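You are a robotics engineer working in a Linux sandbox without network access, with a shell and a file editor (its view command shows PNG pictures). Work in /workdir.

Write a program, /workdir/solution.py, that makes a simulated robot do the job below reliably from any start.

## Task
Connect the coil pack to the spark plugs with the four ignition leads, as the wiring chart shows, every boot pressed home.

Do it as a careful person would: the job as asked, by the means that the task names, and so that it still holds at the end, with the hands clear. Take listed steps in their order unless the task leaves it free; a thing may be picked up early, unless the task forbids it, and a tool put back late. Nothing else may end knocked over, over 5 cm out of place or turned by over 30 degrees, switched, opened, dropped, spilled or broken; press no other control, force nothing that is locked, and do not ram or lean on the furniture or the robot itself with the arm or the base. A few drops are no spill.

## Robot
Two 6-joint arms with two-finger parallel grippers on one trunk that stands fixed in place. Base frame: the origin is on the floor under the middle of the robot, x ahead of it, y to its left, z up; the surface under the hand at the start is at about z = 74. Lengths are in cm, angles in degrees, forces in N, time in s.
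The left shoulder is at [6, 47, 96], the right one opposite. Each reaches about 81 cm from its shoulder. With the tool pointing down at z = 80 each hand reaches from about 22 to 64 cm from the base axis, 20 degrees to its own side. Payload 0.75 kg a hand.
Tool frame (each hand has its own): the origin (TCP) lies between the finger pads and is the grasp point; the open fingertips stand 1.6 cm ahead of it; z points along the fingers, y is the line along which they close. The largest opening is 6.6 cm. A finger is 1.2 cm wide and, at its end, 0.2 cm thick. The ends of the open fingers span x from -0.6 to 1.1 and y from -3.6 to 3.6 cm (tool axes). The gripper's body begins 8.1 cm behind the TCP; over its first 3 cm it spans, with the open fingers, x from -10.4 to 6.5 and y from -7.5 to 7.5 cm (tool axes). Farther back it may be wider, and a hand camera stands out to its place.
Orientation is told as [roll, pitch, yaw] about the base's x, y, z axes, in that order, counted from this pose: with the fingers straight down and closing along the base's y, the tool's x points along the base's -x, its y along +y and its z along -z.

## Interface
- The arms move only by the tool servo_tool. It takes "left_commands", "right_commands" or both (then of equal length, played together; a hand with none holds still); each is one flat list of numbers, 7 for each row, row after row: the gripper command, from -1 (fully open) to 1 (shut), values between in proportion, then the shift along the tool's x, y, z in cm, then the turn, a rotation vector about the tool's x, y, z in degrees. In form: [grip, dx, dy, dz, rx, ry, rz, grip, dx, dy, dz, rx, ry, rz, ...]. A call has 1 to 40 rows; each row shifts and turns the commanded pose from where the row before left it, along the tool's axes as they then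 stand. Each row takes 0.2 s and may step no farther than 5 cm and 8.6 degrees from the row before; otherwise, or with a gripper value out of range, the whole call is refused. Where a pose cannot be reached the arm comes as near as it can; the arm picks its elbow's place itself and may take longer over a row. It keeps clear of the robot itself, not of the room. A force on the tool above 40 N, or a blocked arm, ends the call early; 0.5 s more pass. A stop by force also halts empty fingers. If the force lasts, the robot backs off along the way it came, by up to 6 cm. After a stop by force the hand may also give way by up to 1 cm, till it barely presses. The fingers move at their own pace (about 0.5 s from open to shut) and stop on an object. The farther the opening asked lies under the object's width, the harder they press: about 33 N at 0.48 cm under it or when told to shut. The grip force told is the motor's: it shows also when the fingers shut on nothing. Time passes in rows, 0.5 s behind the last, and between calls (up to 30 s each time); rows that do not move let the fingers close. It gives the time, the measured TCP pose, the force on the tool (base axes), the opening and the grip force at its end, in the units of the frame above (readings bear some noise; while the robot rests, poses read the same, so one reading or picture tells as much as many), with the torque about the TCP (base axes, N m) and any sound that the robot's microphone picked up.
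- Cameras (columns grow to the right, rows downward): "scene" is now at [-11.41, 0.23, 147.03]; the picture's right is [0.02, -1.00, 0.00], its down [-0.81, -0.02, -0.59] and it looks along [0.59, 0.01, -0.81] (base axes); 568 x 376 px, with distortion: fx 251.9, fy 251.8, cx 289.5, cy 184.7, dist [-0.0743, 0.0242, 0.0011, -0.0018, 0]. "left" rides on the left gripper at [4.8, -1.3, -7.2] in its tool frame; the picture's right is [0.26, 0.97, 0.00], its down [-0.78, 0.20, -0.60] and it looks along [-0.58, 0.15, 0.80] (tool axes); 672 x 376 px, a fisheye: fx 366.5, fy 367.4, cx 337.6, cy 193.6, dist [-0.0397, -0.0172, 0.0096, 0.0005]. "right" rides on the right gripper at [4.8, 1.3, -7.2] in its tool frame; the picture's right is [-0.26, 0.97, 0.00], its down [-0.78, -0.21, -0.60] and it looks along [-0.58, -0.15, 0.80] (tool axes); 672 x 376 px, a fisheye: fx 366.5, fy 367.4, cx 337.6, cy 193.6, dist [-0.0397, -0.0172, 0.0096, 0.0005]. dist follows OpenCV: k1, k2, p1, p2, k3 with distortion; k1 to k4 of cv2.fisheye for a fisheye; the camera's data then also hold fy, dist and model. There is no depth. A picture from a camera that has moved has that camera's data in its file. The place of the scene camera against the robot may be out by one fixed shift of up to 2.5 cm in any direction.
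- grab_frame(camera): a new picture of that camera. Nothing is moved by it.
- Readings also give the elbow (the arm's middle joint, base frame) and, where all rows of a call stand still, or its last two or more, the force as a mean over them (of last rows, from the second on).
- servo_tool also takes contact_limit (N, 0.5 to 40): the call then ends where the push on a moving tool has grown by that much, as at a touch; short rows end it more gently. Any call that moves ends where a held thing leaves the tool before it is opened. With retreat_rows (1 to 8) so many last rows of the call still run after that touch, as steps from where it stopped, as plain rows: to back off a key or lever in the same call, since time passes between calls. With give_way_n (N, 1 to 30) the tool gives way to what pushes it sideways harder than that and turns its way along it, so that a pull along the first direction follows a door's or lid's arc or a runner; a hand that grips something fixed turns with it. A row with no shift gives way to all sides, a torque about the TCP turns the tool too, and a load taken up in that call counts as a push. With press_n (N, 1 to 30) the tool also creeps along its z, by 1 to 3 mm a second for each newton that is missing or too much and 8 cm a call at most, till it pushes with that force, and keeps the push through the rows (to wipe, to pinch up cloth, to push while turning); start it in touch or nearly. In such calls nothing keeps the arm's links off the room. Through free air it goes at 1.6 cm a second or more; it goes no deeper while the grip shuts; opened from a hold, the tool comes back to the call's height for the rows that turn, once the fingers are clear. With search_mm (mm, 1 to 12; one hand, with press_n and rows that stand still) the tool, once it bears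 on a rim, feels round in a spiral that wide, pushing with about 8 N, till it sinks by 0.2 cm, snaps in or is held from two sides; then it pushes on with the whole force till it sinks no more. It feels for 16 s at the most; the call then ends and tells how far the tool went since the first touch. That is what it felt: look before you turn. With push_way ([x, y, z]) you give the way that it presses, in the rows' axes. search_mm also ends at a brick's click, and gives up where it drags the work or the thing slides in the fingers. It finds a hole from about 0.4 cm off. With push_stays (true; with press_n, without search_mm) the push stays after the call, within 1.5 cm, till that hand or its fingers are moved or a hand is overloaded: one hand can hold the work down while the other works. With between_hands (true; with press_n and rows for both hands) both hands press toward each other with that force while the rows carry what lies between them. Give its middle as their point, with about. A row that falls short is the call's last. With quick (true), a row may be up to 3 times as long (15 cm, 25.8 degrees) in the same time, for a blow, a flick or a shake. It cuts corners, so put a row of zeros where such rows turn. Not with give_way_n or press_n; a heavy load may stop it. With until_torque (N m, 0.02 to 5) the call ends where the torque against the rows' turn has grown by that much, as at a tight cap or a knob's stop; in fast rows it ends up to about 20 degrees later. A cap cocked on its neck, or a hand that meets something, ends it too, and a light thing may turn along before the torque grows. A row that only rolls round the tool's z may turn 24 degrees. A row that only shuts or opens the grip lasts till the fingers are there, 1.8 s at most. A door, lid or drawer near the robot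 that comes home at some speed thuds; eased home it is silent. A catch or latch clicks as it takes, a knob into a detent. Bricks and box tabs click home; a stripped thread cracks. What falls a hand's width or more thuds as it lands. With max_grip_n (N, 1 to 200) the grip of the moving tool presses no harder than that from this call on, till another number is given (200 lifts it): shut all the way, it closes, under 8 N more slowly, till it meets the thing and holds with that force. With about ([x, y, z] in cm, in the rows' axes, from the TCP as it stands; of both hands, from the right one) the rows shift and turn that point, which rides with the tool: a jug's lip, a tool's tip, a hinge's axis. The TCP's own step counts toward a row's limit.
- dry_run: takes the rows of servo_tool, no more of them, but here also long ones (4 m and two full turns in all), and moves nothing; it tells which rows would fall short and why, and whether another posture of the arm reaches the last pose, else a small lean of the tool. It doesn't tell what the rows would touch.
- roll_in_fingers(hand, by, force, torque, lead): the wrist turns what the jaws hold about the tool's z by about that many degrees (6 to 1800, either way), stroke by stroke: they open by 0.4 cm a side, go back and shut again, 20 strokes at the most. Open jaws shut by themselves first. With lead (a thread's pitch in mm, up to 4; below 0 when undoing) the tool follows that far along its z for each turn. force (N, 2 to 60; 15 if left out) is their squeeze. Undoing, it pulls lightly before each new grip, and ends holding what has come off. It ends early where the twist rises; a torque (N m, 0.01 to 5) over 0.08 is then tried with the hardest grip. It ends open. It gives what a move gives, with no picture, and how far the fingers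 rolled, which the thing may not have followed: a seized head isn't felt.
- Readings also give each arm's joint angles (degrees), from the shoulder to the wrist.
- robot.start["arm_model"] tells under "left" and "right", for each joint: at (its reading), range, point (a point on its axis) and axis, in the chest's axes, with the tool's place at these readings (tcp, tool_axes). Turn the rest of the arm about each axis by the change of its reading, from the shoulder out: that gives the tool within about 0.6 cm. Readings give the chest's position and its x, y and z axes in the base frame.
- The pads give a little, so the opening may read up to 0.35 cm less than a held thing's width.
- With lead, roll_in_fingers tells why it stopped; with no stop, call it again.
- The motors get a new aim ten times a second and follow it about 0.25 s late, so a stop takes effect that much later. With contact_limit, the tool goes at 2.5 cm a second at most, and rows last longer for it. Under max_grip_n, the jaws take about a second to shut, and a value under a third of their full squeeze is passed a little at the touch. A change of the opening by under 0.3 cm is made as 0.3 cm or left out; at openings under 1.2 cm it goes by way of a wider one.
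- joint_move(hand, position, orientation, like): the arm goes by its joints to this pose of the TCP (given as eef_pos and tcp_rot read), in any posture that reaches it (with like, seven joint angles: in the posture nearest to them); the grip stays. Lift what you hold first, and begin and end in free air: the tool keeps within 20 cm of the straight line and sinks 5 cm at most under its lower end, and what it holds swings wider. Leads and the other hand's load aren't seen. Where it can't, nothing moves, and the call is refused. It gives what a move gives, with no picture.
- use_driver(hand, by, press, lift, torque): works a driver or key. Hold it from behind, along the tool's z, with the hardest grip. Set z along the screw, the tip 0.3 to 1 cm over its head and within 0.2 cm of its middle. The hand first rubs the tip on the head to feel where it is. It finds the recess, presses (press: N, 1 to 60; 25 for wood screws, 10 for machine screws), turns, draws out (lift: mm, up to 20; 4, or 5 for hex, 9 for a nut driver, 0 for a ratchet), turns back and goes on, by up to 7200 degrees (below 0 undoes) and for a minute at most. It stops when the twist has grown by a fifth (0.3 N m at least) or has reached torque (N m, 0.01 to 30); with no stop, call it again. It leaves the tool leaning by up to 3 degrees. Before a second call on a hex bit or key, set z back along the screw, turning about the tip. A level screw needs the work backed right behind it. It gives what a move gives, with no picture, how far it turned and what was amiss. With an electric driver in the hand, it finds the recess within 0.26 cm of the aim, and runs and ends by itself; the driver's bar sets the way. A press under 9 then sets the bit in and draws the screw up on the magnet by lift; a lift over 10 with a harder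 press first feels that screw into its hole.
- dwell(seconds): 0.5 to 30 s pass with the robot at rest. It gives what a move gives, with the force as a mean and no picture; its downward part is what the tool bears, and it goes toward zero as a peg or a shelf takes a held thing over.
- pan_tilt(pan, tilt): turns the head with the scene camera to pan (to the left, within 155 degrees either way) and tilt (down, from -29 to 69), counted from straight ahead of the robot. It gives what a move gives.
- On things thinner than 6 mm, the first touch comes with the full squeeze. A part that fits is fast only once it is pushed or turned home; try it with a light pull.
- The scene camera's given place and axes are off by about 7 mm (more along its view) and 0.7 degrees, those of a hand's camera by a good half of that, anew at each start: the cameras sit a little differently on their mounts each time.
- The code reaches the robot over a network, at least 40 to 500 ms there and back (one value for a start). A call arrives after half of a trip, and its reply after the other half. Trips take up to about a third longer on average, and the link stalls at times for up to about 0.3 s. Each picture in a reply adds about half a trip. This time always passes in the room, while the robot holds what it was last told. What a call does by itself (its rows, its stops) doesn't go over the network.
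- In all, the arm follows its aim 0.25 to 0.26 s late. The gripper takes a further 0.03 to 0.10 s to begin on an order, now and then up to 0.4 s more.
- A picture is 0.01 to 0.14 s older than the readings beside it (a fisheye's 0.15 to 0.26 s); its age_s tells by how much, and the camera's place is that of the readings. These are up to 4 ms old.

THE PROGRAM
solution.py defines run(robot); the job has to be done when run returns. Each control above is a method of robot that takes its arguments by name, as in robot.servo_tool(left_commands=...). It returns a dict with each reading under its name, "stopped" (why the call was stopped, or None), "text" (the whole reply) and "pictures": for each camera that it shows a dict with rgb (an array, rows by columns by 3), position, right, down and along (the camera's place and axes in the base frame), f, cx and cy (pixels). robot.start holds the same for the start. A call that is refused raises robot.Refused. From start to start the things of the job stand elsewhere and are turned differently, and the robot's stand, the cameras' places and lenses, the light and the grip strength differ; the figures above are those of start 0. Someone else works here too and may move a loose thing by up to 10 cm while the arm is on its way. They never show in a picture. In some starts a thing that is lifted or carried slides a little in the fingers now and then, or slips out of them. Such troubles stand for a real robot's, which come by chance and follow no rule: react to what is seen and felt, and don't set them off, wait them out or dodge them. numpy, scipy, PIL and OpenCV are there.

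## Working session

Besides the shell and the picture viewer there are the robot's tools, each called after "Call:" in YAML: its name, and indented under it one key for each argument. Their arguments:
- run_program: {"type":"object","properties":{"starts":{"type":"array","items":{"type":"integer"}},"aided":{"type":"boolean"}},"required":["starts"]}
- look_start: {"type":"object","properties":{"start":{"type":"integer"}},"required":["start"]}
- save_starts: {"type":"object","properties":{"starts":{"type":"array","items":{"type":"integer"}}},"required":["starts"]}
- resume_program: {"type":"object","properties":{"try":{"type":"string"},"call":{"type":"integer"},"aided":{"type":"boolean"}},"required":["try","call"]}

Start 0 reads:
time: 0.0
left_eef_pos: [26.57, 11.48, 106.17]
left_tcp_rot: [1.1, 0.7, -0.2]
left_contact_force: [0.9, 0.1, 0.0]
left_wrist_torque: [0.02, -0.03, -0.03]
left_width: 6.6
left_grasp_force: 0.0
left_joint angles: [59.9, 11.0, 0.0, 75.5, 0.1, 94.8, 59.6]
left_elbow: [11.79, 37.02, 124.31]
right_eef_pos: [36.65, -19.96, 103.3]
right_tcp_rot: [-0.7, 0.9, 0.3]
right_contact_force: [-0.3, 0.2, 0.4]
right_wrist_torque: [0.01, 0.0, 0.03]
right_width: 6.6
right_grasp_force: 0.1
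right_joint angles: [41.4, 10.5, 0.0, 81.7, 0.1, 89.0, 41.0]
right_elbow: [14.51, -39.51, 124.41]
chest position: [-0.02, -0.03, 96.0]
chest axes: [[1.0, -0.0002, 0.0], [0.0002, 1.0, 0.0], [0.0, 0.0, 1.0]]
head pan, tilt: [1.4, 53.8]
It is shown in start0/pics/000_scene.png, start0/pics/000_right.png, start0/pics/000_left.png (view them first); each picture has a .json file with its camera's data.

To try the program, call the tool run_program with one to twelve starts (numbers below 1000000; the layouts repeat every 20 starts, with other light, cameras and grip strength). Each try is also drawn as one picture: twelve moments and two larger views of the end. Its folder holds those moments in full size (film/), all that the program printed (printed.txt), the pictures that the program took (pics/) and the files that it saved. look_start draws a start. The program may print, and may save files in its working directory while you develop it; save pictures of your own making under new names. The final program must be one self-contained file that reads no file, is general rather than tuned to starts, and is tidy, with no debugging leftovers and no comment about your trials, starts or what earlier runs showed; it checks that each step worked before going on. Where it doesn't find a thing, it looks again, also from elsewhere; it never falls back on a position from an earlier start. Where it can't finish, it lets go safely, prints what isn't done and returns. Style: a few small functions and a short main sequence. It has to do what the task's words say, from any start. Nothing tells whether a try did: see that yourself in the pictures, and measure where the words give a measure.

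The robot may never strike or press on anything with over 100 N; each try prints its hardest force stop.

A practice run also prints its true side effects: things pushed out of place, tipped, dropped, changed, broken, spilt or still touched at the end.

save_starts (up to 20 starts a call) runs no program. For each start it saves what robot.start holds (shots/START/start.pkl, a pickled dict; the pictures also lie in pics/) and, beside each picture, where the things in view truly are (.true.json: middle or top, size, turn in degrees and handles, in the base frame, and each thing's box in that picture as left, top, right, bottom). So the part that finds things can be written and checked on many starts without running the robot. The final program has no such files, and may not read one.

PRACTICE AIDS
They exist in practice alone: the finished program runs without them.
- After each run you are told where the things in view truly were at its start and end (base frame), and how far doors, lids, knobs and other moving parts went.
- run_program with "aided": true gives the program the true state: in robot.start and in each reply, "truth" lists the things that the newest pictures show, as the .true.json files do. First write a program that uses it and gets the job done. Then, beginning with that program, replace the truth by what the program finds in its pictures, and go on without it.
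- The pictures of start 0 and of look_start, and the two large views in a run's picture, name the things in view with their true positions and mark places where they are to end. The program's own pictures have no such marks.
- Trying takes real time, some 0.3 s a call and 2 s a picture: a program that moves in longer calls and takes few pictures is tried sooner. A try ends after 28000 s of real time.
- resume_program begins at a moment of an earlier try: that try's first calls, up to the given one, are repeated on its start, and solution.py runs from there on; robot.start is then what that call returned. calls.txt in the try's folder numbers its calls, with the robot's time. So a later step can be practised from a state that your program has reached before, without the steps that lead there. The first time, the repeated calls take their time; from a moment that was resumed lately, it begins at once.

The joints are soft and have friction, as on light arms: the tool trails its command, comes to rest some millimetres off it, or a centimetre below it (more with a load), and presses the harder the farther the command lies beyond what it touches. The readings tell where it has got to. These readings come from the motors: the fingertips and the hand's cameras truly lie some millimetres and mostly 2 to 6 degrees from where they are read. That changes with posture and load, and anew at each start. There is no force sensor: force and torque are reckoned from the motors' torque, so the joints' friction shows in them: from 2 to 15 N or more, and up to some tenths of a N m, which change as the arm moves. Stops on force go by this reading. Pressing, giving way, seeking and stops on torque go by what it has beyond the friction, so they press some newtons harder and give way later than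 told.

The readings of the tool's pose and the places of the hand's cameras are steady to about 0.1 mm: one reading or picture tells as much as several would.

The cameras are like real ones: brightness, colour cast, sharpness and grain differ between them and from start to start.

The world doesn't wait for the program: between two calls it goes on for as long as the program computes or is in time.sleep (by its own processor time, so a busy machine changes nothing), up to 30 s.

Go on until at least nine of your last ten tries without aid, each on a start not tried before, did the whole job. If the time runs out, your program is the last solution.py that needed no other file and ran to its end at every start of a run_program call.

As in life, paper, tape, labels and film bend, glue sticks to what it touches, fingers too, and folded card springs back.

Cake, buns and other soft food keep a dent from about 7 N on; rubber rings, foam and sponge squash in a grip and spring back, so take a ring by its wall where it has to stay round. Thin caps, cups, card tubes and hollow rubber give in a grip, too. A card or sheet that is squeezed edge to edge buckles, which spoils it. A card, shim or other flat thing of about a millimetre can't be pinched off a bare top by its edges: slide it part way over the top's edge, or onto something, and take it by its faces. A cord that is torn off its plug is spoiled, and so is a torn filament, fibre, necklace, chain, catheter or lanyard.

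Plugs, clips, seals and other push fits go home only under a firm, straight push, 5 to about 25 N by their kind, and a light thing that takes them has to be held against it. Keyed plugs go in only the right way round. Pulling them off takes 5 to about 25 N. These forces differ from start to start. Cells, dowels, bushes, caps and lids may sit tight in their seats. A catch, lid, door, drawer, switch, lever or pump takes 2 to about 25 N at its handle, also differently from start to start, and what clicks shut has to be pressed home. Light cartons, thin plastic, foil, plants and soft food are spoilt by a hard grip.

```bash
cd /workdir; ls -laR . | head -50; for f in start0/pics/*.json; do echo $f; cat $f; echo; done; nproc; free -g; python3 --version
```

```text
.:
total 16
drwxr-xr-x  4 agent agent 4096 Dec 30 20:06 .
drwxr-xr-x 22 root  root  4096 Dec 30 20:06 ..
drwxr-xr-x  2 agent agent 4096 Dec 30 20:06 pics
drwxr-xr-x  3 agent agent 4096 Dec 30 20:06 start0

./pics:
total 8
drwxr-xr-x 2 agent agent 4096 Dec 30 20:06 .
drwxr-xr-x 4 agent agent 4096 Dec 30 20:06 ..

./start0:
total 12
drwxr-xr-x 3 agent agent 4096 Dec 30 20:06 .
drwxr-xr-x 4 agent agent 4096 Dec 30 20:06 ..
drwxr-xr-x 2 agent agent 4096 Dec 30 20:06 pics

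./start0/pics:
total 1048
drwxr-xr-x 2 agent agent   4096 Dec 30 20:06 .
drwxr-xr-x 3 agent agent   4096 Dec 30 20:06 ..
-rw-r--r-- 1 agent agent    269 Jan  1  1970 000_left.json
-rw-r--r-- 1 agent agent 330066 Jan  1  1970 000_left.png
-rw-r--r-- 1 agent agent    273 Jan  1  1970 000_right.json
-rw-r--r-- 1 agent agent 359921 Jan  1  1970 000_right.png
-rw-r--r-- 1 agent agent    272 Jan  1  1970 000_scene.json
-rw-r--r-- 1 agent agent 357117 Jan  1  1970 000_scene.png
start0/pics/000_left.json
{"position": [21.85, 10.0, 113.37], "right": [-0.2513, 0.9677, 0.022], "down": [0.7834, 0.19, 0.5917], "along": [0.5684, 0.1659, -0.8059], "f": 366.5, "cx": 337.6, "cy": 193.6, "fy": 367.4, "dist": [-0.0397, -0.0172, 0.0096, 0.0005], "model": "fisheye", "age_s": 0.193}
start0/pics/000_right.json
{"position": [31.92, -18.62, 110.54], "right": [0.2507, 0.968, -0.0147], "down": [0.7853, -0.1945, 0.5878], "along": [0.5661, -0.159, -0.8089], "f": 366.5, "cx": 337.6, "cy": 193.6, "fy": 367.4, "dist": [-0.0397, -0.0172, 0.0096, 0.0005], "model": "fisheye", "age_s": 0.21}
start0/pics/000_scene.json
{"position": [-11.41, 0.23, 147.03], "right": [0.0235, -0.9997, 0.0], "down": [-0.8072, -0.019, -0.59], "along": [0.5899, 0.0139, -0.8074], "f": 251.9, "cx": 289.5, "cy": 184.7, "fy": 251.8, "dist": [-0.0743, 0.0242, 0.0011, -0.0018, 0], "model": "radial", "age_s": 0.038}
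2
               total        used        free      shared  buff/cache   available
Mem:               3           0           3           0           0           3
Swap:              0           0           0
Python 3.13.15
```

View /workdir/start0/pics/000_scene.png

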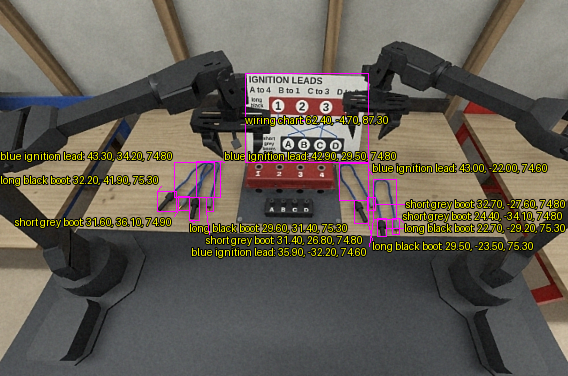

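View /workdir/start0/pics/000_right.png

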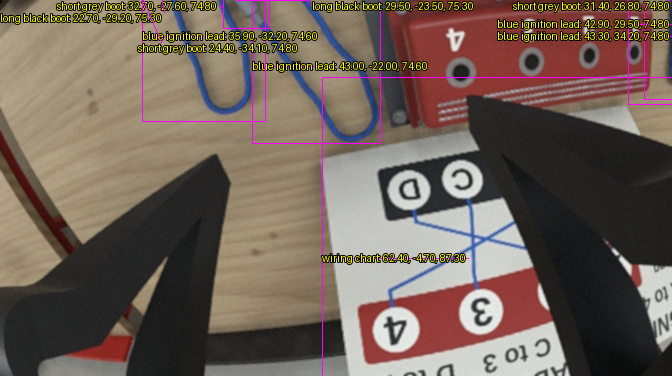

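View /workdir/start0/pics/000_left.png

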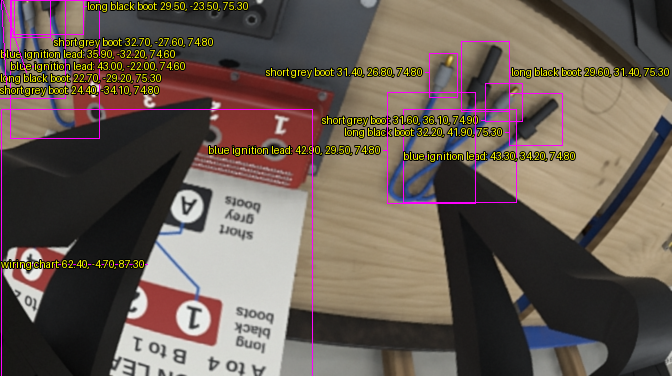

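Call:
save_starts:
  starts: [0,1,2,3,4,5,6,7,8,9,10,11,12,13,14,15,16,17,18,19]

```text
shots/0: start.pkl, pics/000_scene.true.json, pics/000_right.true.json, pics/000_left.true.json
shots/1: start.pkl, pics/000_scene.true.json, pics/000_right.true.json, pics/000_left.true.json
shots/2: start.pkl, pics/000_scene.true.json, pics/000_right.true.json, pics/000_left.true.json
shots/3: start.pkl, pics/000_scene.true.json, pics/000_right.true.json, pics/000_left.true.json
shots/4: start.pkl, pics/000_scene.true.json, pics/000_right.true.json, pics/000_left.true.json
shots/5: start.pkl, pics/000_scene.true.json, pics/000_right.true.json, pics/000_left.true.json
shots/6: start.pkl, pics/000_scene.true.json, pics/000_right.true.json, pics/000_left.true.json
shots/7: start.pkl, pics/000_scene.true.json, pics/000_right.true.json, pics/000_left.true.json
shots/8: start.pkl, pics/000_scene.true.json, pics/000_right.true.json, pics/000_left.true.json
shots/9: start.pkl, pics/000_scene.true.json, pics/000_right.true.json, pics/000_left.true.json
shots/10: start.pkl, pics/000_scene.true.json, pics/000_right.true.json, pics/000_left.true.json
shots/11: start.pkl, pics/000_scene.true.json, pics/000_right.true.json, pics/000_left.true.json
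shots/12: start.pkl, pics/000_scene.true.json, pics/000_right.true.json, pics/000_left.true.json
shots/13: start.pkl, pics/000_scene.true.json, pics/000_right.true.json, pics/000_left.true.json
shots/14: start.pkl, pics/000_scene.true.json, pics/000_right.true.json, pics/000_left.true.json
shots/15: start.pkl, pics/000_scene.true.json, pics/000_right.true.json, pics/000_left.true.json
shots/16: start.pkl, pics/000_scene.true.json, pics/000_right.true.json, pics/000_left.true.json
shots/17: start.pkl, pics/000_scene.true.json, pics/000_right.true.json, pics/000_left.true.json
shots/18: start.pkl, pics/000_scene.true.json, pics/000_right.true.json, pics/000_left.true.json
shots/19: start.pkl, pics/000_scene.true.json, pics/000_right.true.json, pics/000_left.true.json
```

Call:
look_start:
  start: 1

```text
time: 0.0
left_eef_pos: [34.3, 8.38, 101.52]
left_tcp_rot: [1.0, 0.7, -0.3]
left_contact_force: [-0.3, -0.1, -0.1]
left_wrist_torque: [0.01, 0.02, 0.0]
left_width: 6.61
left_grasp_force: 0.0
left_joint angles: [53.8, 25.6, 0.0, 62.5, 0.0, 93.2, 53.5]
left_elbow: [16.77, 32.2, 120.5]
right_eef_pos: [34.46, -23.64, 106.27]
right_tcp_rot: [-0.8, 0.9, 0.1]
right_contact_force: [-0.8, -1.3, 0.8]
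right_wrist_torque: [0.01, 0.02, 0.02]
right_width: 6.61
right_grasp_force: 0.0
right_joint angles: [39.4, 2.5, 0.0, 86.5, 0.0, 92.3, 39.2]
right_elbow: [11.6, -42.39, 125.69]
chest position: [-0.0, -0.0, 96.0]
chest axes: [[1.0, -0.0002, 0.0], [0.0002, 1.0, 0.0], [0.0, 0.0, 1.0]]
head pan, tilt: [3.6, 56.4]
pictures: runs/002_start1/pics/000_scene.png, runs/002_start1/pics/000_right.png, runs/002_start1/pics/000_left.png
```

```bash
cd /workdir; ls -R shots/0 runs; cat shots/0/pics/000_scene.true.json; echo; python3 -c "
import pickle,pprint
d=pickle.load(open('shots/0/start.pkl','rb'))
for k,v in d.items():
    if k=='pictures':
        for c,p in v.items():
            print(c,{a:(b if a!='rgb' else b.shape) for a,b in p.items()})
    else: print(k,repr(v))
"; pip list 2>/dev/null
```

```text
runs:
002_start1

runs/002_start1:
pics

runs/002_start1/pics:
000_left.json
000_left.png
000_right.json
000_right.png
000_scene.json
000_scene.png

shots/0:
pics
start.pkl

shots/0/pics:
000_left.json
000_left.png
000_left.true.json
000_right.json
000_right.png
000_right.true.json
000_scene.json
000_scene.png
000_scene.true.json
{"time_s": 0.0, "things": [{"name": "blue ignition lead", "centre": [43.3, 34.2, 74.8], "corners": [[50.2, 33.2, 74.3], [36.3, 40.1, 75.3], [34.4, 35.0, 75.1], [49.4, 29.4, 74.5]], "top_z": 75.4, "box": [174, 162, 214, 197]}, {"name": "long black boot", "centre": [32.2, 41.9, 75.3], "size": [2.6, 2.6, 7.0], "yaw": -114.0, "tilt": 90, "foot_top_z": [73.9, 76.7], "box": [157, 191, 176, 211]}, {"name": "short grey boot", "centre": [31.6, 36.1, 74.9], "size": [1.7, 1.7, 4.0], "yaw": -112.0, "tilt": 85, "foot_top_z": [73.8, 75.9], "box": [178, 196, 189, 210]}, {"name": "blue ignition lead", "centre": [42.9, 29.5, 74.8], "corners": [[50.3, 27.7, 75.0], [50.1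, 31.0, 75.1], [34.1, 31.6, 75.3], [34.4, 26.9, 74.8]], "top_z": 75.3, "box": [196, 161, 220, 197]}, {"name": "long black boot", "centre": [29.6, 31.4, 75.3], "size": [2.6, 2.6, 7.0], "yaw": -87.0, "tilt": 90, "foot_top_z": [74.0, 76.7], "box": [189, 197, 199, 220]}, {"name": "short grey boot", "centre": [31.4, 26.8, 74.8], "size": [1.7, 1.7, 4.0], "yaw": -88.0, "tilt": 90, "foot_top_z": [74.0, 75.7], "box": [206, 197, 213, 211]}, {"name": "blue ignition lead", "centre": [43.0, -22.0, 74.6], "corners": [[50.7, -21.8, 74.3], [49.5, -18.7, 74.4], [33.8, -22.2, 75.3], [35.5, -26.7, 74.8]], "top_z": 75.4, "box": [339, 163, 368, 200]}, {"name": "long black boot", "centre": [29.5, -23.5, 75.3], "size": [2.6, 2.6, 7.0], "yaw": -74.0, "tilt": 90, "foot_top_z": [74.0, 76.6], "box": [354, 200, 368, 223]}, {"name": "short grey boot", "centre": [32.7, -27.6, 74.8], "size": [1.7, 1.7, 4.0], "yaw": -74.0, "tilt": 90, "foot_top_z": [74.0, 75.7], "box": [367, 197, 375, 210]}, {"name": "blue ignition lead", "centre": [35.9, -32.2, 74.6], "corners": [[43.2, -31.2, 74.4], [27.2, -29.4, 75.3], [27.4, -34.2, 74.8], [43.3, -34.5, 74.3]], "top_z": 75.4, "box": [373, 179, 396, 219]}, {"name": "long black boot", "centre": [22.7, -29.2, 75.3], "size": [2.6, 2.6, 7.0], "yaw": -93.0, "tilt": 90, "foot_top_z": [74.0, 76.6], "box": [377, 218, 386, 236]}, {"name": "short grey boot", "centre": [24.4, -34.1, 74.8], "size": [1.7, 1.7, 4.0], "yaw": -93.0, "tilt": 90, "foot_top_z": [74.0, 75.7], "box": [392, 218, 399, 234]}, {"name": "wiring chart", "centre": [62.4, -4.7, 87.3], "size": [42.0, 19.3, 26.5], "yaw": -92.0, "tilt": 0, "foot_top_z": [74.0, 100.5], "box": [245, 73, 368, 162]}]}
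stopped None
text 'time: 0.0\nleft_eef_pos: [26.57, 11.48, 106.17]\nleft_tcp_rot: [1.1, 0.7, -0.2]\nleft_contact_force: [0.9, 0.1, 0.0]\nleft_wrist_torque: [0.02, -0.03, -0.03]\nleft_width: 6.6\nleft_grasp_force: 0.0\nleft_joint angles: [59.9, 11.0, 0.0, 75.5, 0.1, 94.8, 59.6]\nleft_elbow: [11.79, 37.02, 124.31]\nright_eef_pos: [36.65, -19.96, 103.3]\nright_tcp_rot: [-0.7, 0.9, 0.3]\nright_contact_force: [-0.3, 0.2, 0.4]\nright_wrist_torque: [0.01, 0.0, 0.03]\nright_width: 6.6\nright_grasp_force: 0.1\nright_joint angles: [41.4, 10.5, 0.0, 81.7, 0.1, 89.0, 41.0]\nright_elbow: [14.51, -39.51, 124.41]\nchest position: [-0.02, -0.03, 96.0]\nchest axes: [[1.0, -0.0002, 0.0], [0.0002, 1.0, 0.0], [0.0, 0.0, 1.0]]\nhead pan, tilt: [1.4, 53.8]'
time 0.0
left_eef_pos [26.57, 11.48, 106.17]
left_tcp_rot [1.1, 0.7, -0.2]
left_contact_force [0.9, 0.1, 0.0]
left_wrist_torque [0.02, -0.03, -0.03]
left_width 6.6
left_grasp_force 0.0
left_joint angles [59.9, 11.0, 0.0, 75.5, 0.1, 94.8, 59.6]
left_elbow [11.79, 37.02, 124.31]
right_eef_pos [36.65, -19.96, 103.3]
right_tcp_rot [-0.7, 0.9, 0.3]
right_contact_force [-0.3, 0.2, 0.4]
right_wrist_torque [0.01, 0.0, 0.03]
right_width 6.6
right_grasp_force 0.1
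right_joint angles [41.4, 10.5, 0.0, 81.7, 0.1, 89.0, 41.0]
right_elbow [14.51, -39.51, 124.41]
chest position [-0.02, -0.03, 96.0]
chest axes [[1.0, -0.0002, 0.0], [0.0002, 1.0, 0.0], [0.0, 0.0, 1.0]]
head pan, tilt [1.4, 53.8]
scene {'position': array([-11.41,   0.23, 147.03]), 'right': array([ 0.0235, -0.9997,  0.    ]), 'down': array([-0.8072, -0.019 , -0.59  ]), 'along': array([ 0.5899,  0.0139, -0.8074]), 'f': 251.9, 'cx': 289.5, 'cy': 184.7, 'fy': 251.8, 'dist': array([-0.0743,  0.0242,  0.0011, -0.0018,  0.    ]), 'model': 'radial', 'age_s': 0.038, 'rgb': (376, 568, 3)}
right {'position': array([ 31.92, -18.62, 110.54]), 'right': array([ 0.2507,  0.968 , -0.0147]), 'down': array([ 0.7853, -0.1945,  0.5878]), 'along': array([ 0.5661, -0.159 , -0.8089]), 'f': 366.5, 'cx': 337.6, 'cy': 193.6, 'fy': 367.4, 'dist': array([-0.0397, -0.0172,  0.0096,  0.0005]), 'model': 'fisheye', 'age_s': 0.21, 'rgb': (376, 672, 3)}
left {'position': array([ 21.85,  10.  , 113.37]), 'right': array([-0.2513,  0.9677,  0.022 ]), 'down': array([0.7834, 0.19  , 0.5917]), 'along': array([ 0.5684,  0.1659, -0.8059]), 'f': 366.5, 'cx': 337.6, 'cy': 193.6, 'fy': 367.4, 'dist': array([-0.0397, -0.0172,  0.0096,  0.0005]), 'model': 'fisheye', 'age_s': 0.193, 'rgb': (376, 672, 3)}
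arm_model {'left': {'at': [59.87, 10.98, 0.0, 75.5, 0.09, 94.84, 59.59], 'range': [[-175.0, 175.0], [-104.0, 70.0], [0.0, 0.0], [2.0, 178.0], [-175.0, 175.0], [-105.0, 126.0], [-175.0, 175.0]], 'point': [[6.0, 47.0, -4.8], [6.0, 47.0, 0.0], [6.0, 47.0, 0.0], [11.8, 37.0, 28.32], [21.82, 19.73, 29.54], [26.83, 11.1, 30.15], [26.7, 11.3, 19.68]], 'axis': [[0.0, 0.0, -1.0], [0.8649, 0.5019, 0.0], [0.0, 0.0, 0.0], [0.8649, 0.5019, 0.0], [-0.501, 0.8633, -0.0613], [0.8649, 0.5019, -0.0015], [0.013, -0.0193, 0.9997]], 'slides': [False, False, False, False, False, False, False], 'tcp': [26.58, 11.49, 10.18], 'tool_axes': [[-0.9999, 0.0041, 0.0122], [0.0043, 0.9998, 0.0192], [-0.0122, 0.0193, -0.9997]]}, 'right': {'at': [41.36, 10.48, 0.0, 81.71, 0.1, 88.95, 40.96], 'range': [[-175.0, 175.0], [-104.0, 70.0], [0.0, 0.0], [2.0, 178.0], [-175.0, 175.0], [-105.0, 126.0], [-175.0, 175.0]], 'point': [[6.0, -47.0, -4.81], [6.0, -47.0, 0.0], [6.0, -47.0, 0.0], [14.49, -39.52, 28.42], [29.49, -26.32, 27.65], [36.99, -19.71, 27.27], [36.82, -19.84, 16.8]], 'axis': [[0.0, 0.0, 1.0], [-0.6608, 0.7505, 0.0], [0.0, 0.0, 0.0], [-0.6608, 0.7505, 0.0], [0.75, 0.6604, -0.0382], [-0.6608, 0.7506, 0.0017], [-0.0161, -0.0119, -0.9998]], 'slides': [False, False, False, False, False, False, False], 'tcp': [36.68, -19.95, 7.3], 'tool_axes': [[-0.9999, -0.0061, 0.0154], [-0.0062, 0.9999, -0.0118], [-0.0153, -0.0119, -0.9998]]}}
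```

View /workdir/runs/002_start1/pics/000_scene.png

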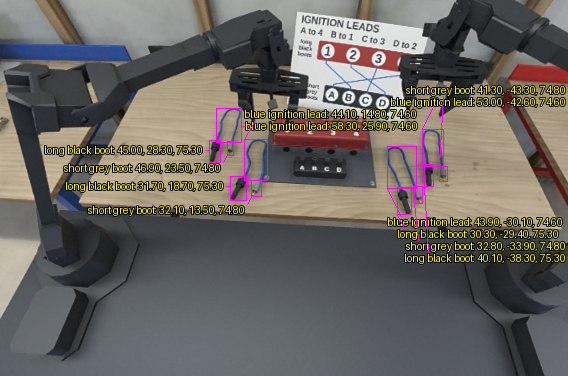

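View /workdir/tmp/m0.png

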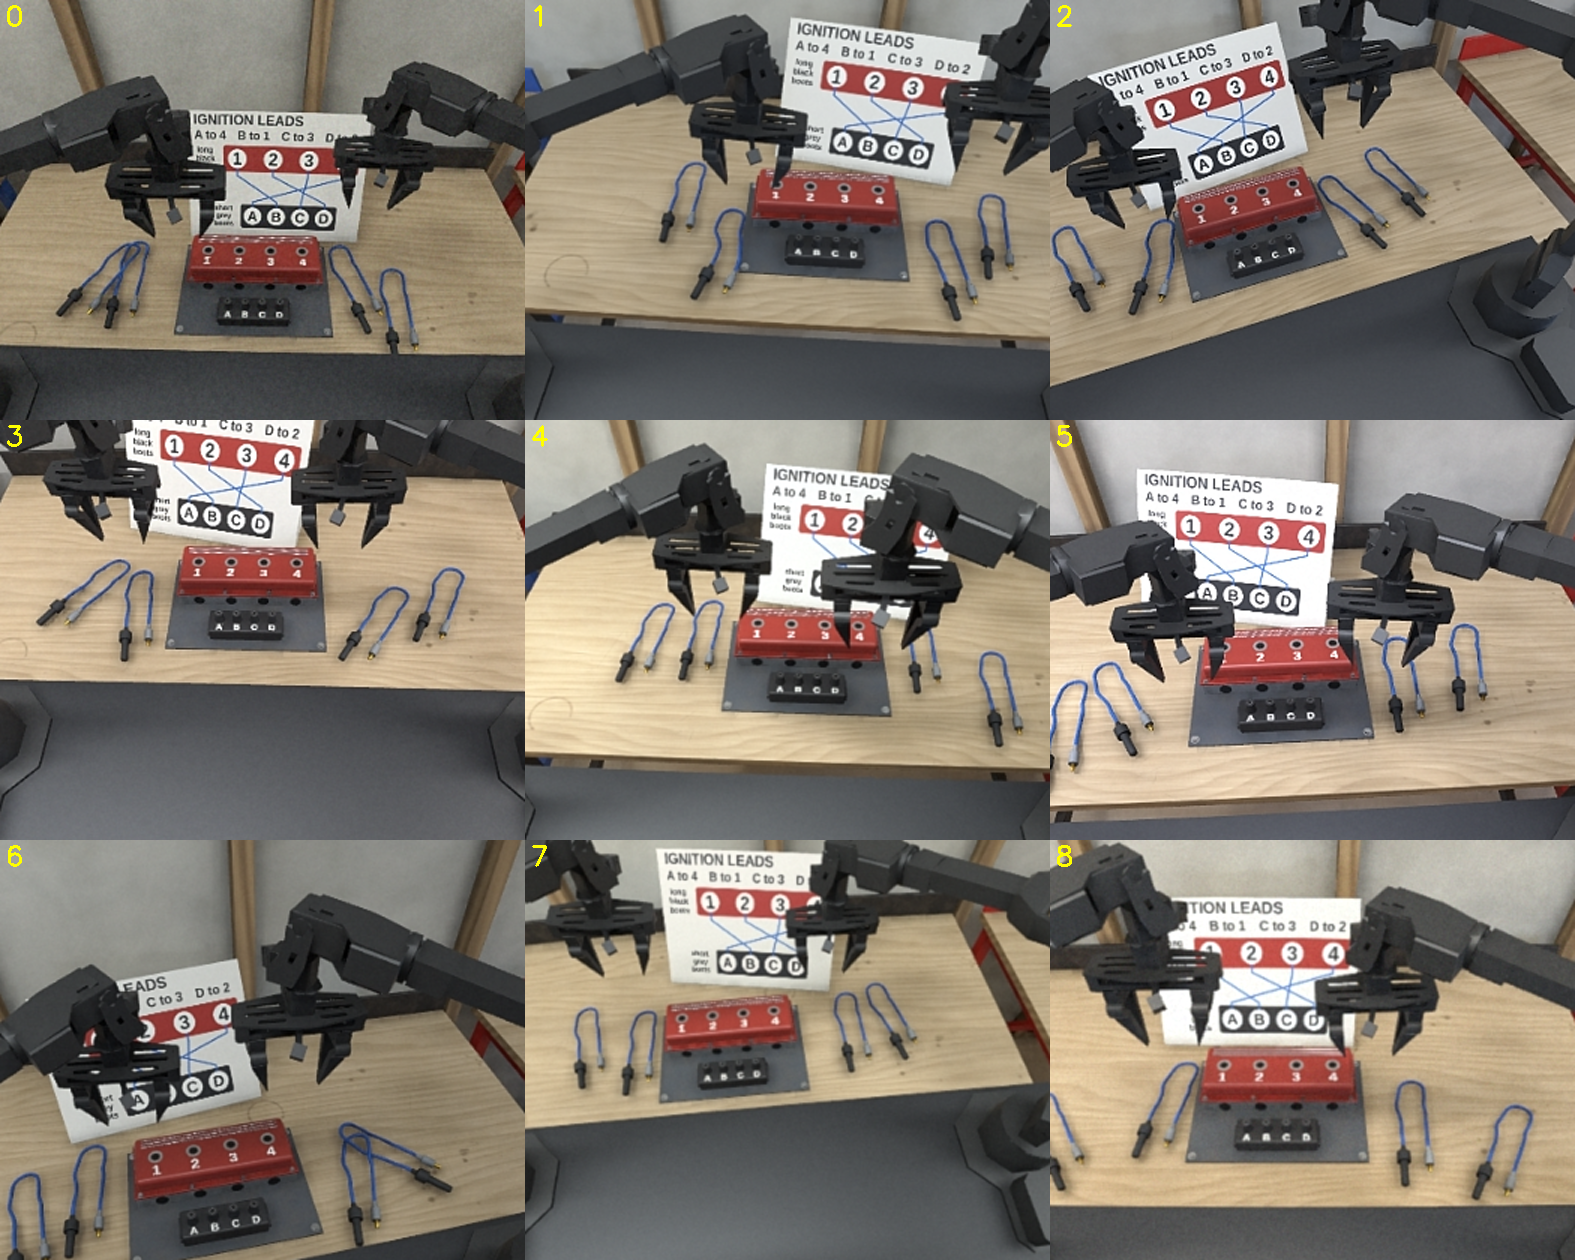

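View /workdir/tmp/m1.png

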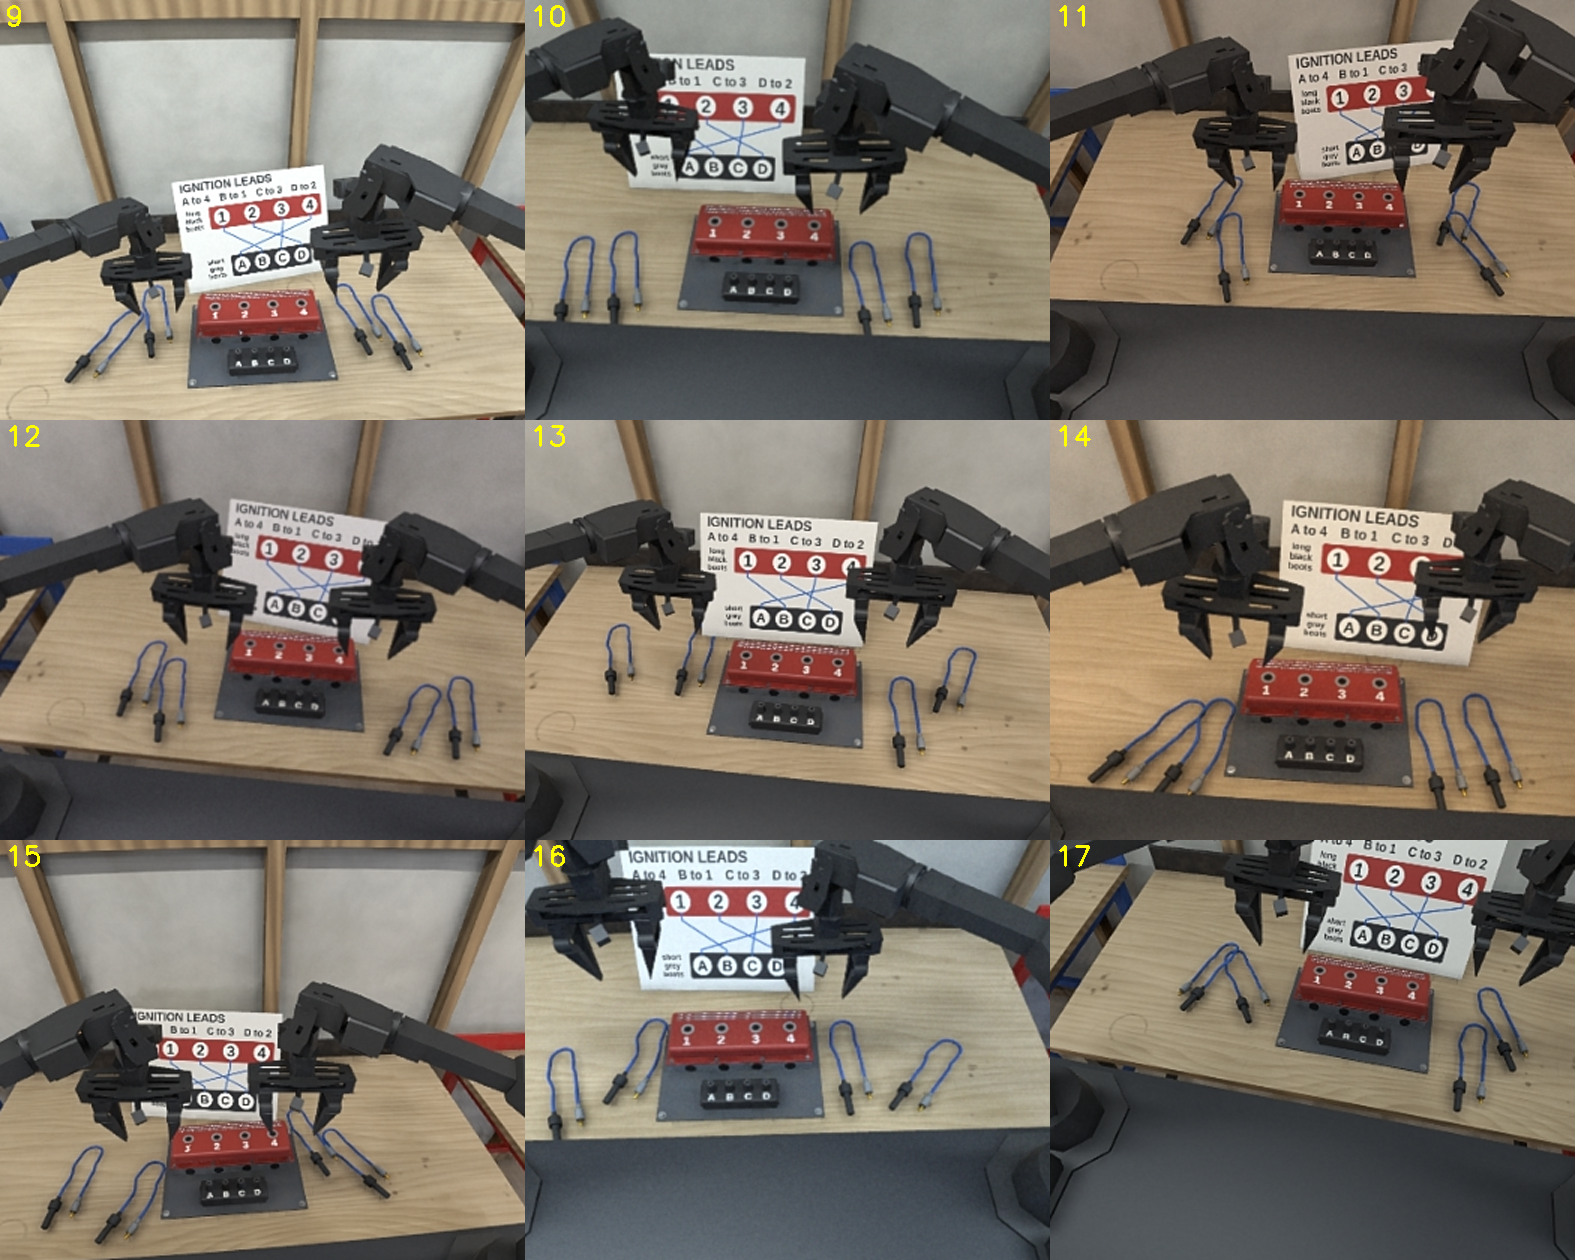

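```bash
cd /workdir; cat > solution.py <<'E'
import numpy as np, pickle, time, os
from scipy.spatial.transform import Rotation as Rot
R0=np.diag([-1.,1,-1])
def rot(rpy): return Rot.from_euler('xyz',rpy,degrees=True).as_matrix()@R0
def run(robot):
    print(os.getcwd(), os.listdir('.'), os.path.exists('/workdir/shots'))
    print([m for m in dir(robot) if not m.startswith('_')])
    st=robot.start
    cmd={h:(np.array(st[h+'_eef_pos']),rot(st[h+'_tcp_rot'])) for h in ('left','right')}
    log=[]
    def go(h,p,rpy,grip=-1):
        p=np.array(p,float);R=rot(rpy)
        p0,Ra=cmd[h]
        rv=Rot.from_matrix(Ra.T@R).as_rotvec(degrees=True)
        n=int(max(1,np.ceil(np.linalg.norm(p-p0)/3),np.ceil(np.linalg.norm(rv)/8)))
        rows=[]
        for i in range(n):
            Ri=Ra@Rot.from_rotvec(rv*i/n,degrees=True).as_matrix()
            rows+=[grip,*(Ri.T@(p-p0)/n),*(rv/n)]
        t=time.time()
        r=getattr(robot,'servo_tool')(**{h+'_commands':[float(x) for x in rows]})
        cmd[h]=(p,R)
        print(h,p,rpy,'->',r[h+'_eef_pos'],r[h+'_tcp_rot'],r[h+'_joint angles'],r[h+'_contact_force'],r['stopped'],list(r['pictures']),r['time'],round(time.time()-t,2))
        return r
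    def pic(c):
        t=time.time()
        r=robot.grab_frame(camera=c); log.append(r); print('pic',c,list(r),round(time.time()-t,2))
        return r
    r=go('left',[30,38,105],[0,0,0]); print(r['text'])
    go('right',[25,-38,105],[0,0,0])
    r=pic('scene'); print(r['text'])
    go('right',[20,-24,88],[0,0,0]);pic('right')
    go('right',[27,-24,80],[0,0,0]);pic('right')
    go('right',[27,-24,100],[0,0,0])
    go('right',[22,0,100],[0,0,0]);pic('right')
    go('right',[32,0,100],[0,25,0]);pic('right')
    go('right',[30,0,90],[0,25,0]);pic('right')
    go('right',[26,0,86],[0,0,0]);pic('right')
    go('right',[40,0,92],[0,25,0]);pic('right')
    go('right',[30,-10,95],[0,0,45]);pic('right')
    go('right',[30,-10,88],[0,-20,45]);pic('right')
    go('right',[30,-30,100],[0,0,45]);pic('right')
    for i in range(3):
        r=robot.servo_tool(right_commands=[-1,0,0,0,0,0,0]); print(r['right_eef_pos'],r['right_tcp_rot'])
    print(robot.dry_run(right_commands=[-1,-60,0,0,0,0,0]))
    pickle.dump(log,open('log.pkl','wb'))
E
```

```text
(no output)
```

Call:
run_program:
  starts: [0]
  aided: true

```text
start 0: the program ran to its end; ended at 27 s after 28 calls; force stops 0; side effects: none; picture: runs/003_start0/film.png
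truly, at the start (base frame, cm): blue ignition lead middle [43.3, 34.2, 74.8]; long black boot middle [32.2, 41.9, 75.3], turned -114.0 degrees; short grey boot middle [31.6, 36.1, 74.9], turned -112.0 degrees; blue ignition lead middle [42.9, 29.5, 74.8]; long black boot middle [29.6, 31.4, 75.3], turned -87.0 degrees; short grey boot middle [31.4, 26.8, 74.8], turned -88.0 degrees; blue ignition lead middle [43.0, -22.0, 74.6]; long black boot middle [29.5, -23.5, 75.3], turned -74.0 degrees; short grey boot middle [32.7, -27.6, 74.8], turned -74.0 degrees; blue ignition lead middle [35.9, -32.2, 74.6]; long black boot middle [22.7, -29.2, 75.3], turned -93.0 degrees; short grey boot middle [24.4, -34.1, 74.8], turned -93.0 degrees; wiring chart middle [62.4, -4.7, 87.3], turned -92.0 degrees
truly, at the end (base frame, cm): blue ignition lead middle [43.3, 34.2, 74.8]; long black boot middle [32.2, 41.9, 75.3], turned -114.0 degrees; short grey boot middle [31.6, 36.1, 74.9], turned -112.0 degrees; blue ignition lead middle [42.9, 29.5, 74.8]; long black boot middle [29.6, 31.4, 75.3], turned -87.0 degrees; short grey boot middle [31.4, 26.8, 74.8], turned -88.0 degrees; blue ignition lead middle [43.0, -22.0, 74.6]; long black boot middle [29.5, -23.5, 75.3], turned -74.0 degrees; short grey boot middle [32.7, -27.6, 74.8], turned -74.0 degrees; blue ignition lead middle [35.9, -32.2, 74.6]; long black boot middle [22.7, -29.2, 75.3], turned -93.0 degrees; short grey boot middle [24.4, -34.1, 74.8], turned -93.0 degrees
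 30. -30. 100.] [0, 0, 45] -> [24.44, -29.94, 97.46] [-7.9, -8.0, 45.5] [49.4, -23.0, 0.0, 130.3, -9.2, 65.6, 7.7] [3.1, 4.9, -0.8] None [] 24.8 1.37
pic right ['stopped', 'text', 'taken', 'truth', 'pictures'] 0.73
[24.39, -30.03, 97.49] [-7.8, -7.9, 45.5]
[24.38, -30.04, 97.49] [-7.8, -7.9, 45.5]
[24.38, -30.05, 97.49] [-7.8, -7.9, 45.4]
{'stopped': None, 'text': 'right hand would fall short: row 1 (row 1: the arm is stretched; short by 27.5 cm and 0.0 degrees; no clear posture reaches the last pose from here)', 'right hand would fall short': 'row 1 (row 1: the arm is stretched; short by 27.5 cm and 0.0 degrees; no clear posture reaches the last pose from here)', 'truth': [{'name': 'blue ignition lead', 'centre': [43.3, 34.2, 74.8], 'corners': [[50.2, 33.2, 74.3], [36.3, 40.1, 75.3], [34.4, 35.0, 75.1], [49.4, 29.4, 74.5]], 'top_z': 75.4}, {'name': 'long black boot', 'centre': [32.2, 41.9, 75.3], 'size': [2.6, 2.6, 7.0], 'yaw': -114.0, 'tilt': 90, 'foot_top_z': [73.9, 76.7]}, {'name': 'short grey boot', 'centre': [31.6, 36.1, 74.9], 'size': [1.7, 1.7, 4.0], 'yaw': -112.0, 'tilt': 85, 'foot_top_z': [73.8, 75.9]}, {'name': 'blue ignition lead', 'centre': [42.9, 29.5, 74.8], 'corners': [[50.3, 27.7, 75.0], [50.1, 31.0, 75.1], [34.1, 31.6, 75.3], [34.4, 26.9, 74.8]], 'top_z': 75.3}, {'name': 'long black boot', 'centre': [29.6, 31.4, 75.3], 'size': [2.6, 2.6, 7.0], 'yaw': -87.0, 'tilt': 90, 'foot_top_z': [74.0, 76.7]}, {'name': 'short grey boot', 'centre': [31.4, 26.8, 74.8], 'size': [1.7, 1.7, 4.0], 'yaw': -88.0, 'tilt': 90, 'foot_top_z': [74.0, 75.7]}, {'name': 'blue ignition lead', 'centre': [43.0, -22.0, 74.6], 'corners': [[50.7, -21.8, 74.3], [49.5, -18.7, 74.4], [33.8, -22.2, 75.3], [35.5, -26.7, 74.8]], 'top_z': 75.4}, {'name': 'long black boot', 'centre': [29.5, -23.5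, 75.3], 'size': [2.6, 2.6, 7.0], 'yaw': -74.0, 'tilt': 90, 'foot_top_z': [74.0, 76.6]}, {'name': 'short grey boot', 'centre': [32.7, -27.6, 74.8], 'size': [1.7, 1.7, 4.0], 'yaw': -74.0, 'tilt': 90, 'foot_top_z': [74.0, 75.7]}, {'name': 'blue ignition lead', 'centre': [35.9, -32.2, 74.6], 'corners': [[43.2, -31.2, 74.4], [27.2, -29.4, 75.3], [27.4, -34.2, 74.8], [43.3, -34.5, 74.3]], 'top_z': 75.4}, {'name': 'long black boot', 'centre': [22.7, -29.2, 75.3], 'size': [2.6, 2.6, 7.0], 'yaw': -93.0, 'tilt': 90, 'foot_top_z': [74.0, 76.6]}, {'name': 'short grey boot', 'centre': [24.4, -34.1, 74.8], 'size': [1.7, 1.7, 4.0], 'yaw': -93.0, 'tilt': 90, 'foot_top_z': [74.0, 75.7]}], 'pictures': {}}
```

```bash
cd /workdir; ls runs/003_start0 runs/003_start0/*/; cut -c1-400 runs/003_start0/printed.txt | head -60; cat runs/003_start0/calls.txt | cut -c1-150 | head
```

```text
runs/003_start0:
calls.txt
film
film.png
log.pkl
pics
printed.txt
solution.py

runs/003_start0/film/:
00_0s.png
01_5s.png
02_5s.png
03_10s.png
04_10s.png
05_16s.png
06_16s.png
07_21s.png
08_21s.png
09_26s.png
10_26s.png
11_27s.png

runs/003_start0/pics/:
000_left.json
000_left.png
000_right.json
000_right.png
000_scene.json
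000_scene.png
003_scene.json
003_scene.png
005_right.json
005_right.png
007_right.json
007_right.png
011_right.json
011_right.png
013_right.json
013_right.png
016_right.json
016_right.png
018_right.json
018_right.png
020_right.json
020_right.png
023_right.json
023_right.png
025_right.json
025_right.png
027_right.json
027_right.png
/workdir/runs/003_start0 ['.link', 'solution.py', 'printed.txt', 'pics'] True
['Refused', 'start']
left [ 30.  38. 105.] [0, 0, 0] -> [30.14, 37.71, 104.95] [-0.5, 0.4, 0.2] [20.5, -18.7, 0.0, 111.4, 0.7, 87.6, 20.6] [6.8, -2.8, 3.5] None [] 2.4 1.85
time: 2.4
left_eef_pos: [30.14, 37.71, 104.95]
left_tcp_rot: [-0.5, 0.4, 0.2]
left_contact_force: [6.8, -2.8, 3.5]
left_wrist_torque: [0.07, 0.07, 0.18]
left_width: 6.6
left_grasp_force: 0.1
left_joint angles: [20.5, -18.7, 0.0, 111.4, 0.7, 87.6, 20.6]
left_elbow: [2.31, 48.42, 126.29]
right_eef_pos: [36.66, -19.92, 103.29]
right_tcp_rot: [-0.6, 0.9, 0.3]
right_contact_force: [0.7, 0.5, 0.3]
right_wrist_torque: [-0.1, 0.03, -0.02]
right_width: 6.6
right_grasp_force: 0.0
right_joint angles: [41.4, 10.5, 0.0, 81.7, 0.2, 88.9, 41.0]
right_elbow: [14.51, -39.51, 124.41]
left joints allow a turn about the tool's z of: [190.0, -150.0]
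chest position: [-0.02, -0.03, 96.0]
chest axes: [[1.0, 0.0, 0.0], [0.0, 1.0, 0.0], [0.0, 0.0, 1.0]]
head pan, tilt: [1.4, 53.8]
right [ 25. -38. 105.] [0, 0, 0] -> [25.11, -37.69, 105.0] [0.4, -0.4, 0.1] [25.7, -28.2, 0.0, 118.7, 0.2, 89.0, 25.6] [3.8, 3.6, 2.3] None [] 4.5 1.42
pic scene ['stopped', 'text', 'taken', 'truth', 'pictures'] 0.73
taken
right [ 20. -24.  88.] [0, 0, 0] -> [20.35, -23.98, 88.45] [0.4, -0.7, 0.2] [58.4, -5.7, 0.0, 132.7, -0.5, 52.4, 58.4] [0.8, -0.2, 2.6] None [] 6.8 1.35
pic right ['stopped', 'text', 'taken', 'truth', 'pictures'] 0.9
right [ 27. -24.  80.] [0, 0, 0] -> [26.94, -24.0, 80.38] [-0.1, -0.3, 0.1] [47.9, 12.9, 0.0, 128.9, -0.5, 38.1, 48.1] [-5.5, -3.9, 2.1] None [] 8.3 0.92
pic right ['stopped', 'text', 'taken', 'truth', 'pictures'] 0.87
right [ 27. -24. 100.] [0, 0, 0] -> [26.86, -24.18, 99.4] [-0.7, 0.2, 0.1] [47.8, -7.4, 0.0, 111.2, -0.3, 76.9, 47.7] [-0.5, 0.4, -4.1] None [] 10.3 1.41
right [ 22.   0. 100.] [0, 0, 0] -> [22.24, -0.39, 99.87] [-0.6, -0.5, 0.3] [71.0, 28.4, 0.0, 61.1, -0.6, 91.0, 70.7] [-3.3, -12.7, -4.0] None [] 12.7 1.65
pic right ['stopped', 'text', 'taken', 'truth', 'pictures'] 0.78
right [ 32.   0. 100.] [0, 25, 0] -> [29.67, 0.3, 100.21] [0.0, 18.1, 0.1] [57.7, 54.4, 0.0, 14.9, 17.5, 119.4, 65.1] [-3.3, -5.4, -0.9] None [] 14.4 1.05
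pic right ['stopped', 'text', 'taken', 'truth', 'pictures'] 0.82
right [30.  0. 90.] [0, 25, 0] -> [28.98, 0.04, 89.06] [-1.1, 18.9, -0.9] [58.1, 47.1, 0.0, 50.7, 15.6, 93.0, 58.1] [7.8, 13.6, -1.3] None [] 15.9 0.8
pic right ['stopped', 'text', 'taken', 'truth', 'pictures'] 0.76
right [26.  0. 86.] [0, 0, 0] -> [25.14, 0.06, 84.52] [-1.2, -5.8, 0.5] [70.1, 37.2, 0.0, 76.1, -6.3, 65.9, 72.2] [4.6, 12.1, -3.1] None [] 17.4 0.74
pic right ['stopped', 'text', 'taken', 'truth', 'pictures'] 0.67
right [40.  0. 92.] [0, 25, 0] -> [36.0, 0.0, 91.4] [-0.7, 13.9, -0.5] [53.6, 61.3, 0.0, 17.9, 11.5, 109.3, 56.9] [-6.9, -8.7, -0.1] None [] 19.1 0.94
pic right ['stopped', 'text', 'taken', 'truth', 'pictures'] 0.77
right [ 30. -10.  95.] [0, 0, 45] -> [25.78, -9.91, 92.34] [-8.0, -7.1, 45.0] [66.7, 14.0, 0.0, 99.0, -11.2, 63.9, 26.8] [3.6, 8.8, -1.3] None [] 21.2 1.16
pic right ['stopped', 'text', 'taken', 'truth', 'pictures'] 0.86
right [ 30. -10.  88.] [0, -20, 45] -> [27.24, -9.87, 86.39] [-8.8, -27.8, 47.9] [68.4, 12.8, 0.0, 119.1, -37.3, 30.1, 52.4] [2.0, -0.7, 3.8] None [] 22.5 0.69
pic right ['stopped', 'text', 'taken', 'truth', 'pictures'] 0.72
right [ 30. -30. 100.] [0, 0, 45] -> [24.44, -29.94, 97.46] [-7.9, -8.0, 45.5] [49.4, -23.0, 0.0, 130.3, -9.2, 65.6, 7.7] [3.1, 4.9, -0.8] None [] 24.8 1.37
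pic right ['stopped', 'text', 'taken', 'truth', 'pictures'] 0.73
[24.39, -30.03, 97.49] [-7.8, -7.9, 45.5]
[24.38, -30.04, 97.49] [-7.8, -7.9, 45.5]
[24.38, -30.05, 97.49] [-7.8, -7.9, 45.4]
{'stopped': None, 'text': 'right hand would fall short: row 1 (row 1: the arm is stretched; short by 27.5 cm and 0.0 degrees; no clear posture reaches the last pose from here)', 'right hand would fall short': 'row 1 (row 1: the arm is stretched; short by 27.5 cm and 0.0 degrees; no clear posture reaches the last pose from here)', 'truth': [{'name': 'blue ignition lead', 'centre': [43.3, 34.2, 74.8
1 2.4 s servo_tool
2 4.5 s servo_tool
3 4.6 s grab_frame
4 6.8 s servo_tool
5 6.9 s grab_frame
6 8.3 s servo_tool
7 8.3 s grab_frame
8 10.3 s servo_tool
9 12.7 s servo_tool
10 12.8 s grab_frame
```

```bash
cd /workdir; cat > tmp/mont.py <<'E'
import sys,cv2,numpy as np,os
out=sys.argv[1]; cols=int(sys.argv[2]); sc=float(sys.argv[3]); fs=sys.argv[4:]
ims=[]
for f in fs:
    im=cv2.imread(f)
    if 'left' in os.path.basename(f) or 'right' in os.path.basename(f):
        if os.environ.get('FLIP'): im=im[::-1,::-1].copy()
    g=float(os.environ.get('GAMMA',1))
    if g!=1: im=(255*(im/255.)**g).astype(np.uint8)
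    im=cv2.resize(im,None,fx=sc,fy=sc,interpolation=cv2.INTER_CUBIC if sc>1 else cv2.INTER_AREA)
    cv2.putText(im,os.path.basename(f)[:-4],(5,18),0,0.55,(0,255,255),1,cv2.LINE_AA)
    ims.append(im)
H=max(i.shape[0] for i in ims);W=max(i.shape[1] for i in ims)
ims=[cv2.copyMakeBorder(i,0,H-i.shape[0],0,W-i.shape[1],0) for i in ims]
while len(ims)%cols: ims.append(np.zeros_like(ims[0]))
cv2.imwrite(out,np.vstack([np.hstack(ims[i:i+cols]) for i in range(0,len(ims),cols)]))
E
P=runs/003_start0/pics; python3 tmp/mont.py tmp/a.png 2 1.0 $P/005_right.png $P/007_right.png $P/011_right.png $P/013_right.png $P/016_right.png $P/018_right.png $P/020_right.png $P/023_right.png
```

```text
(no output)
```

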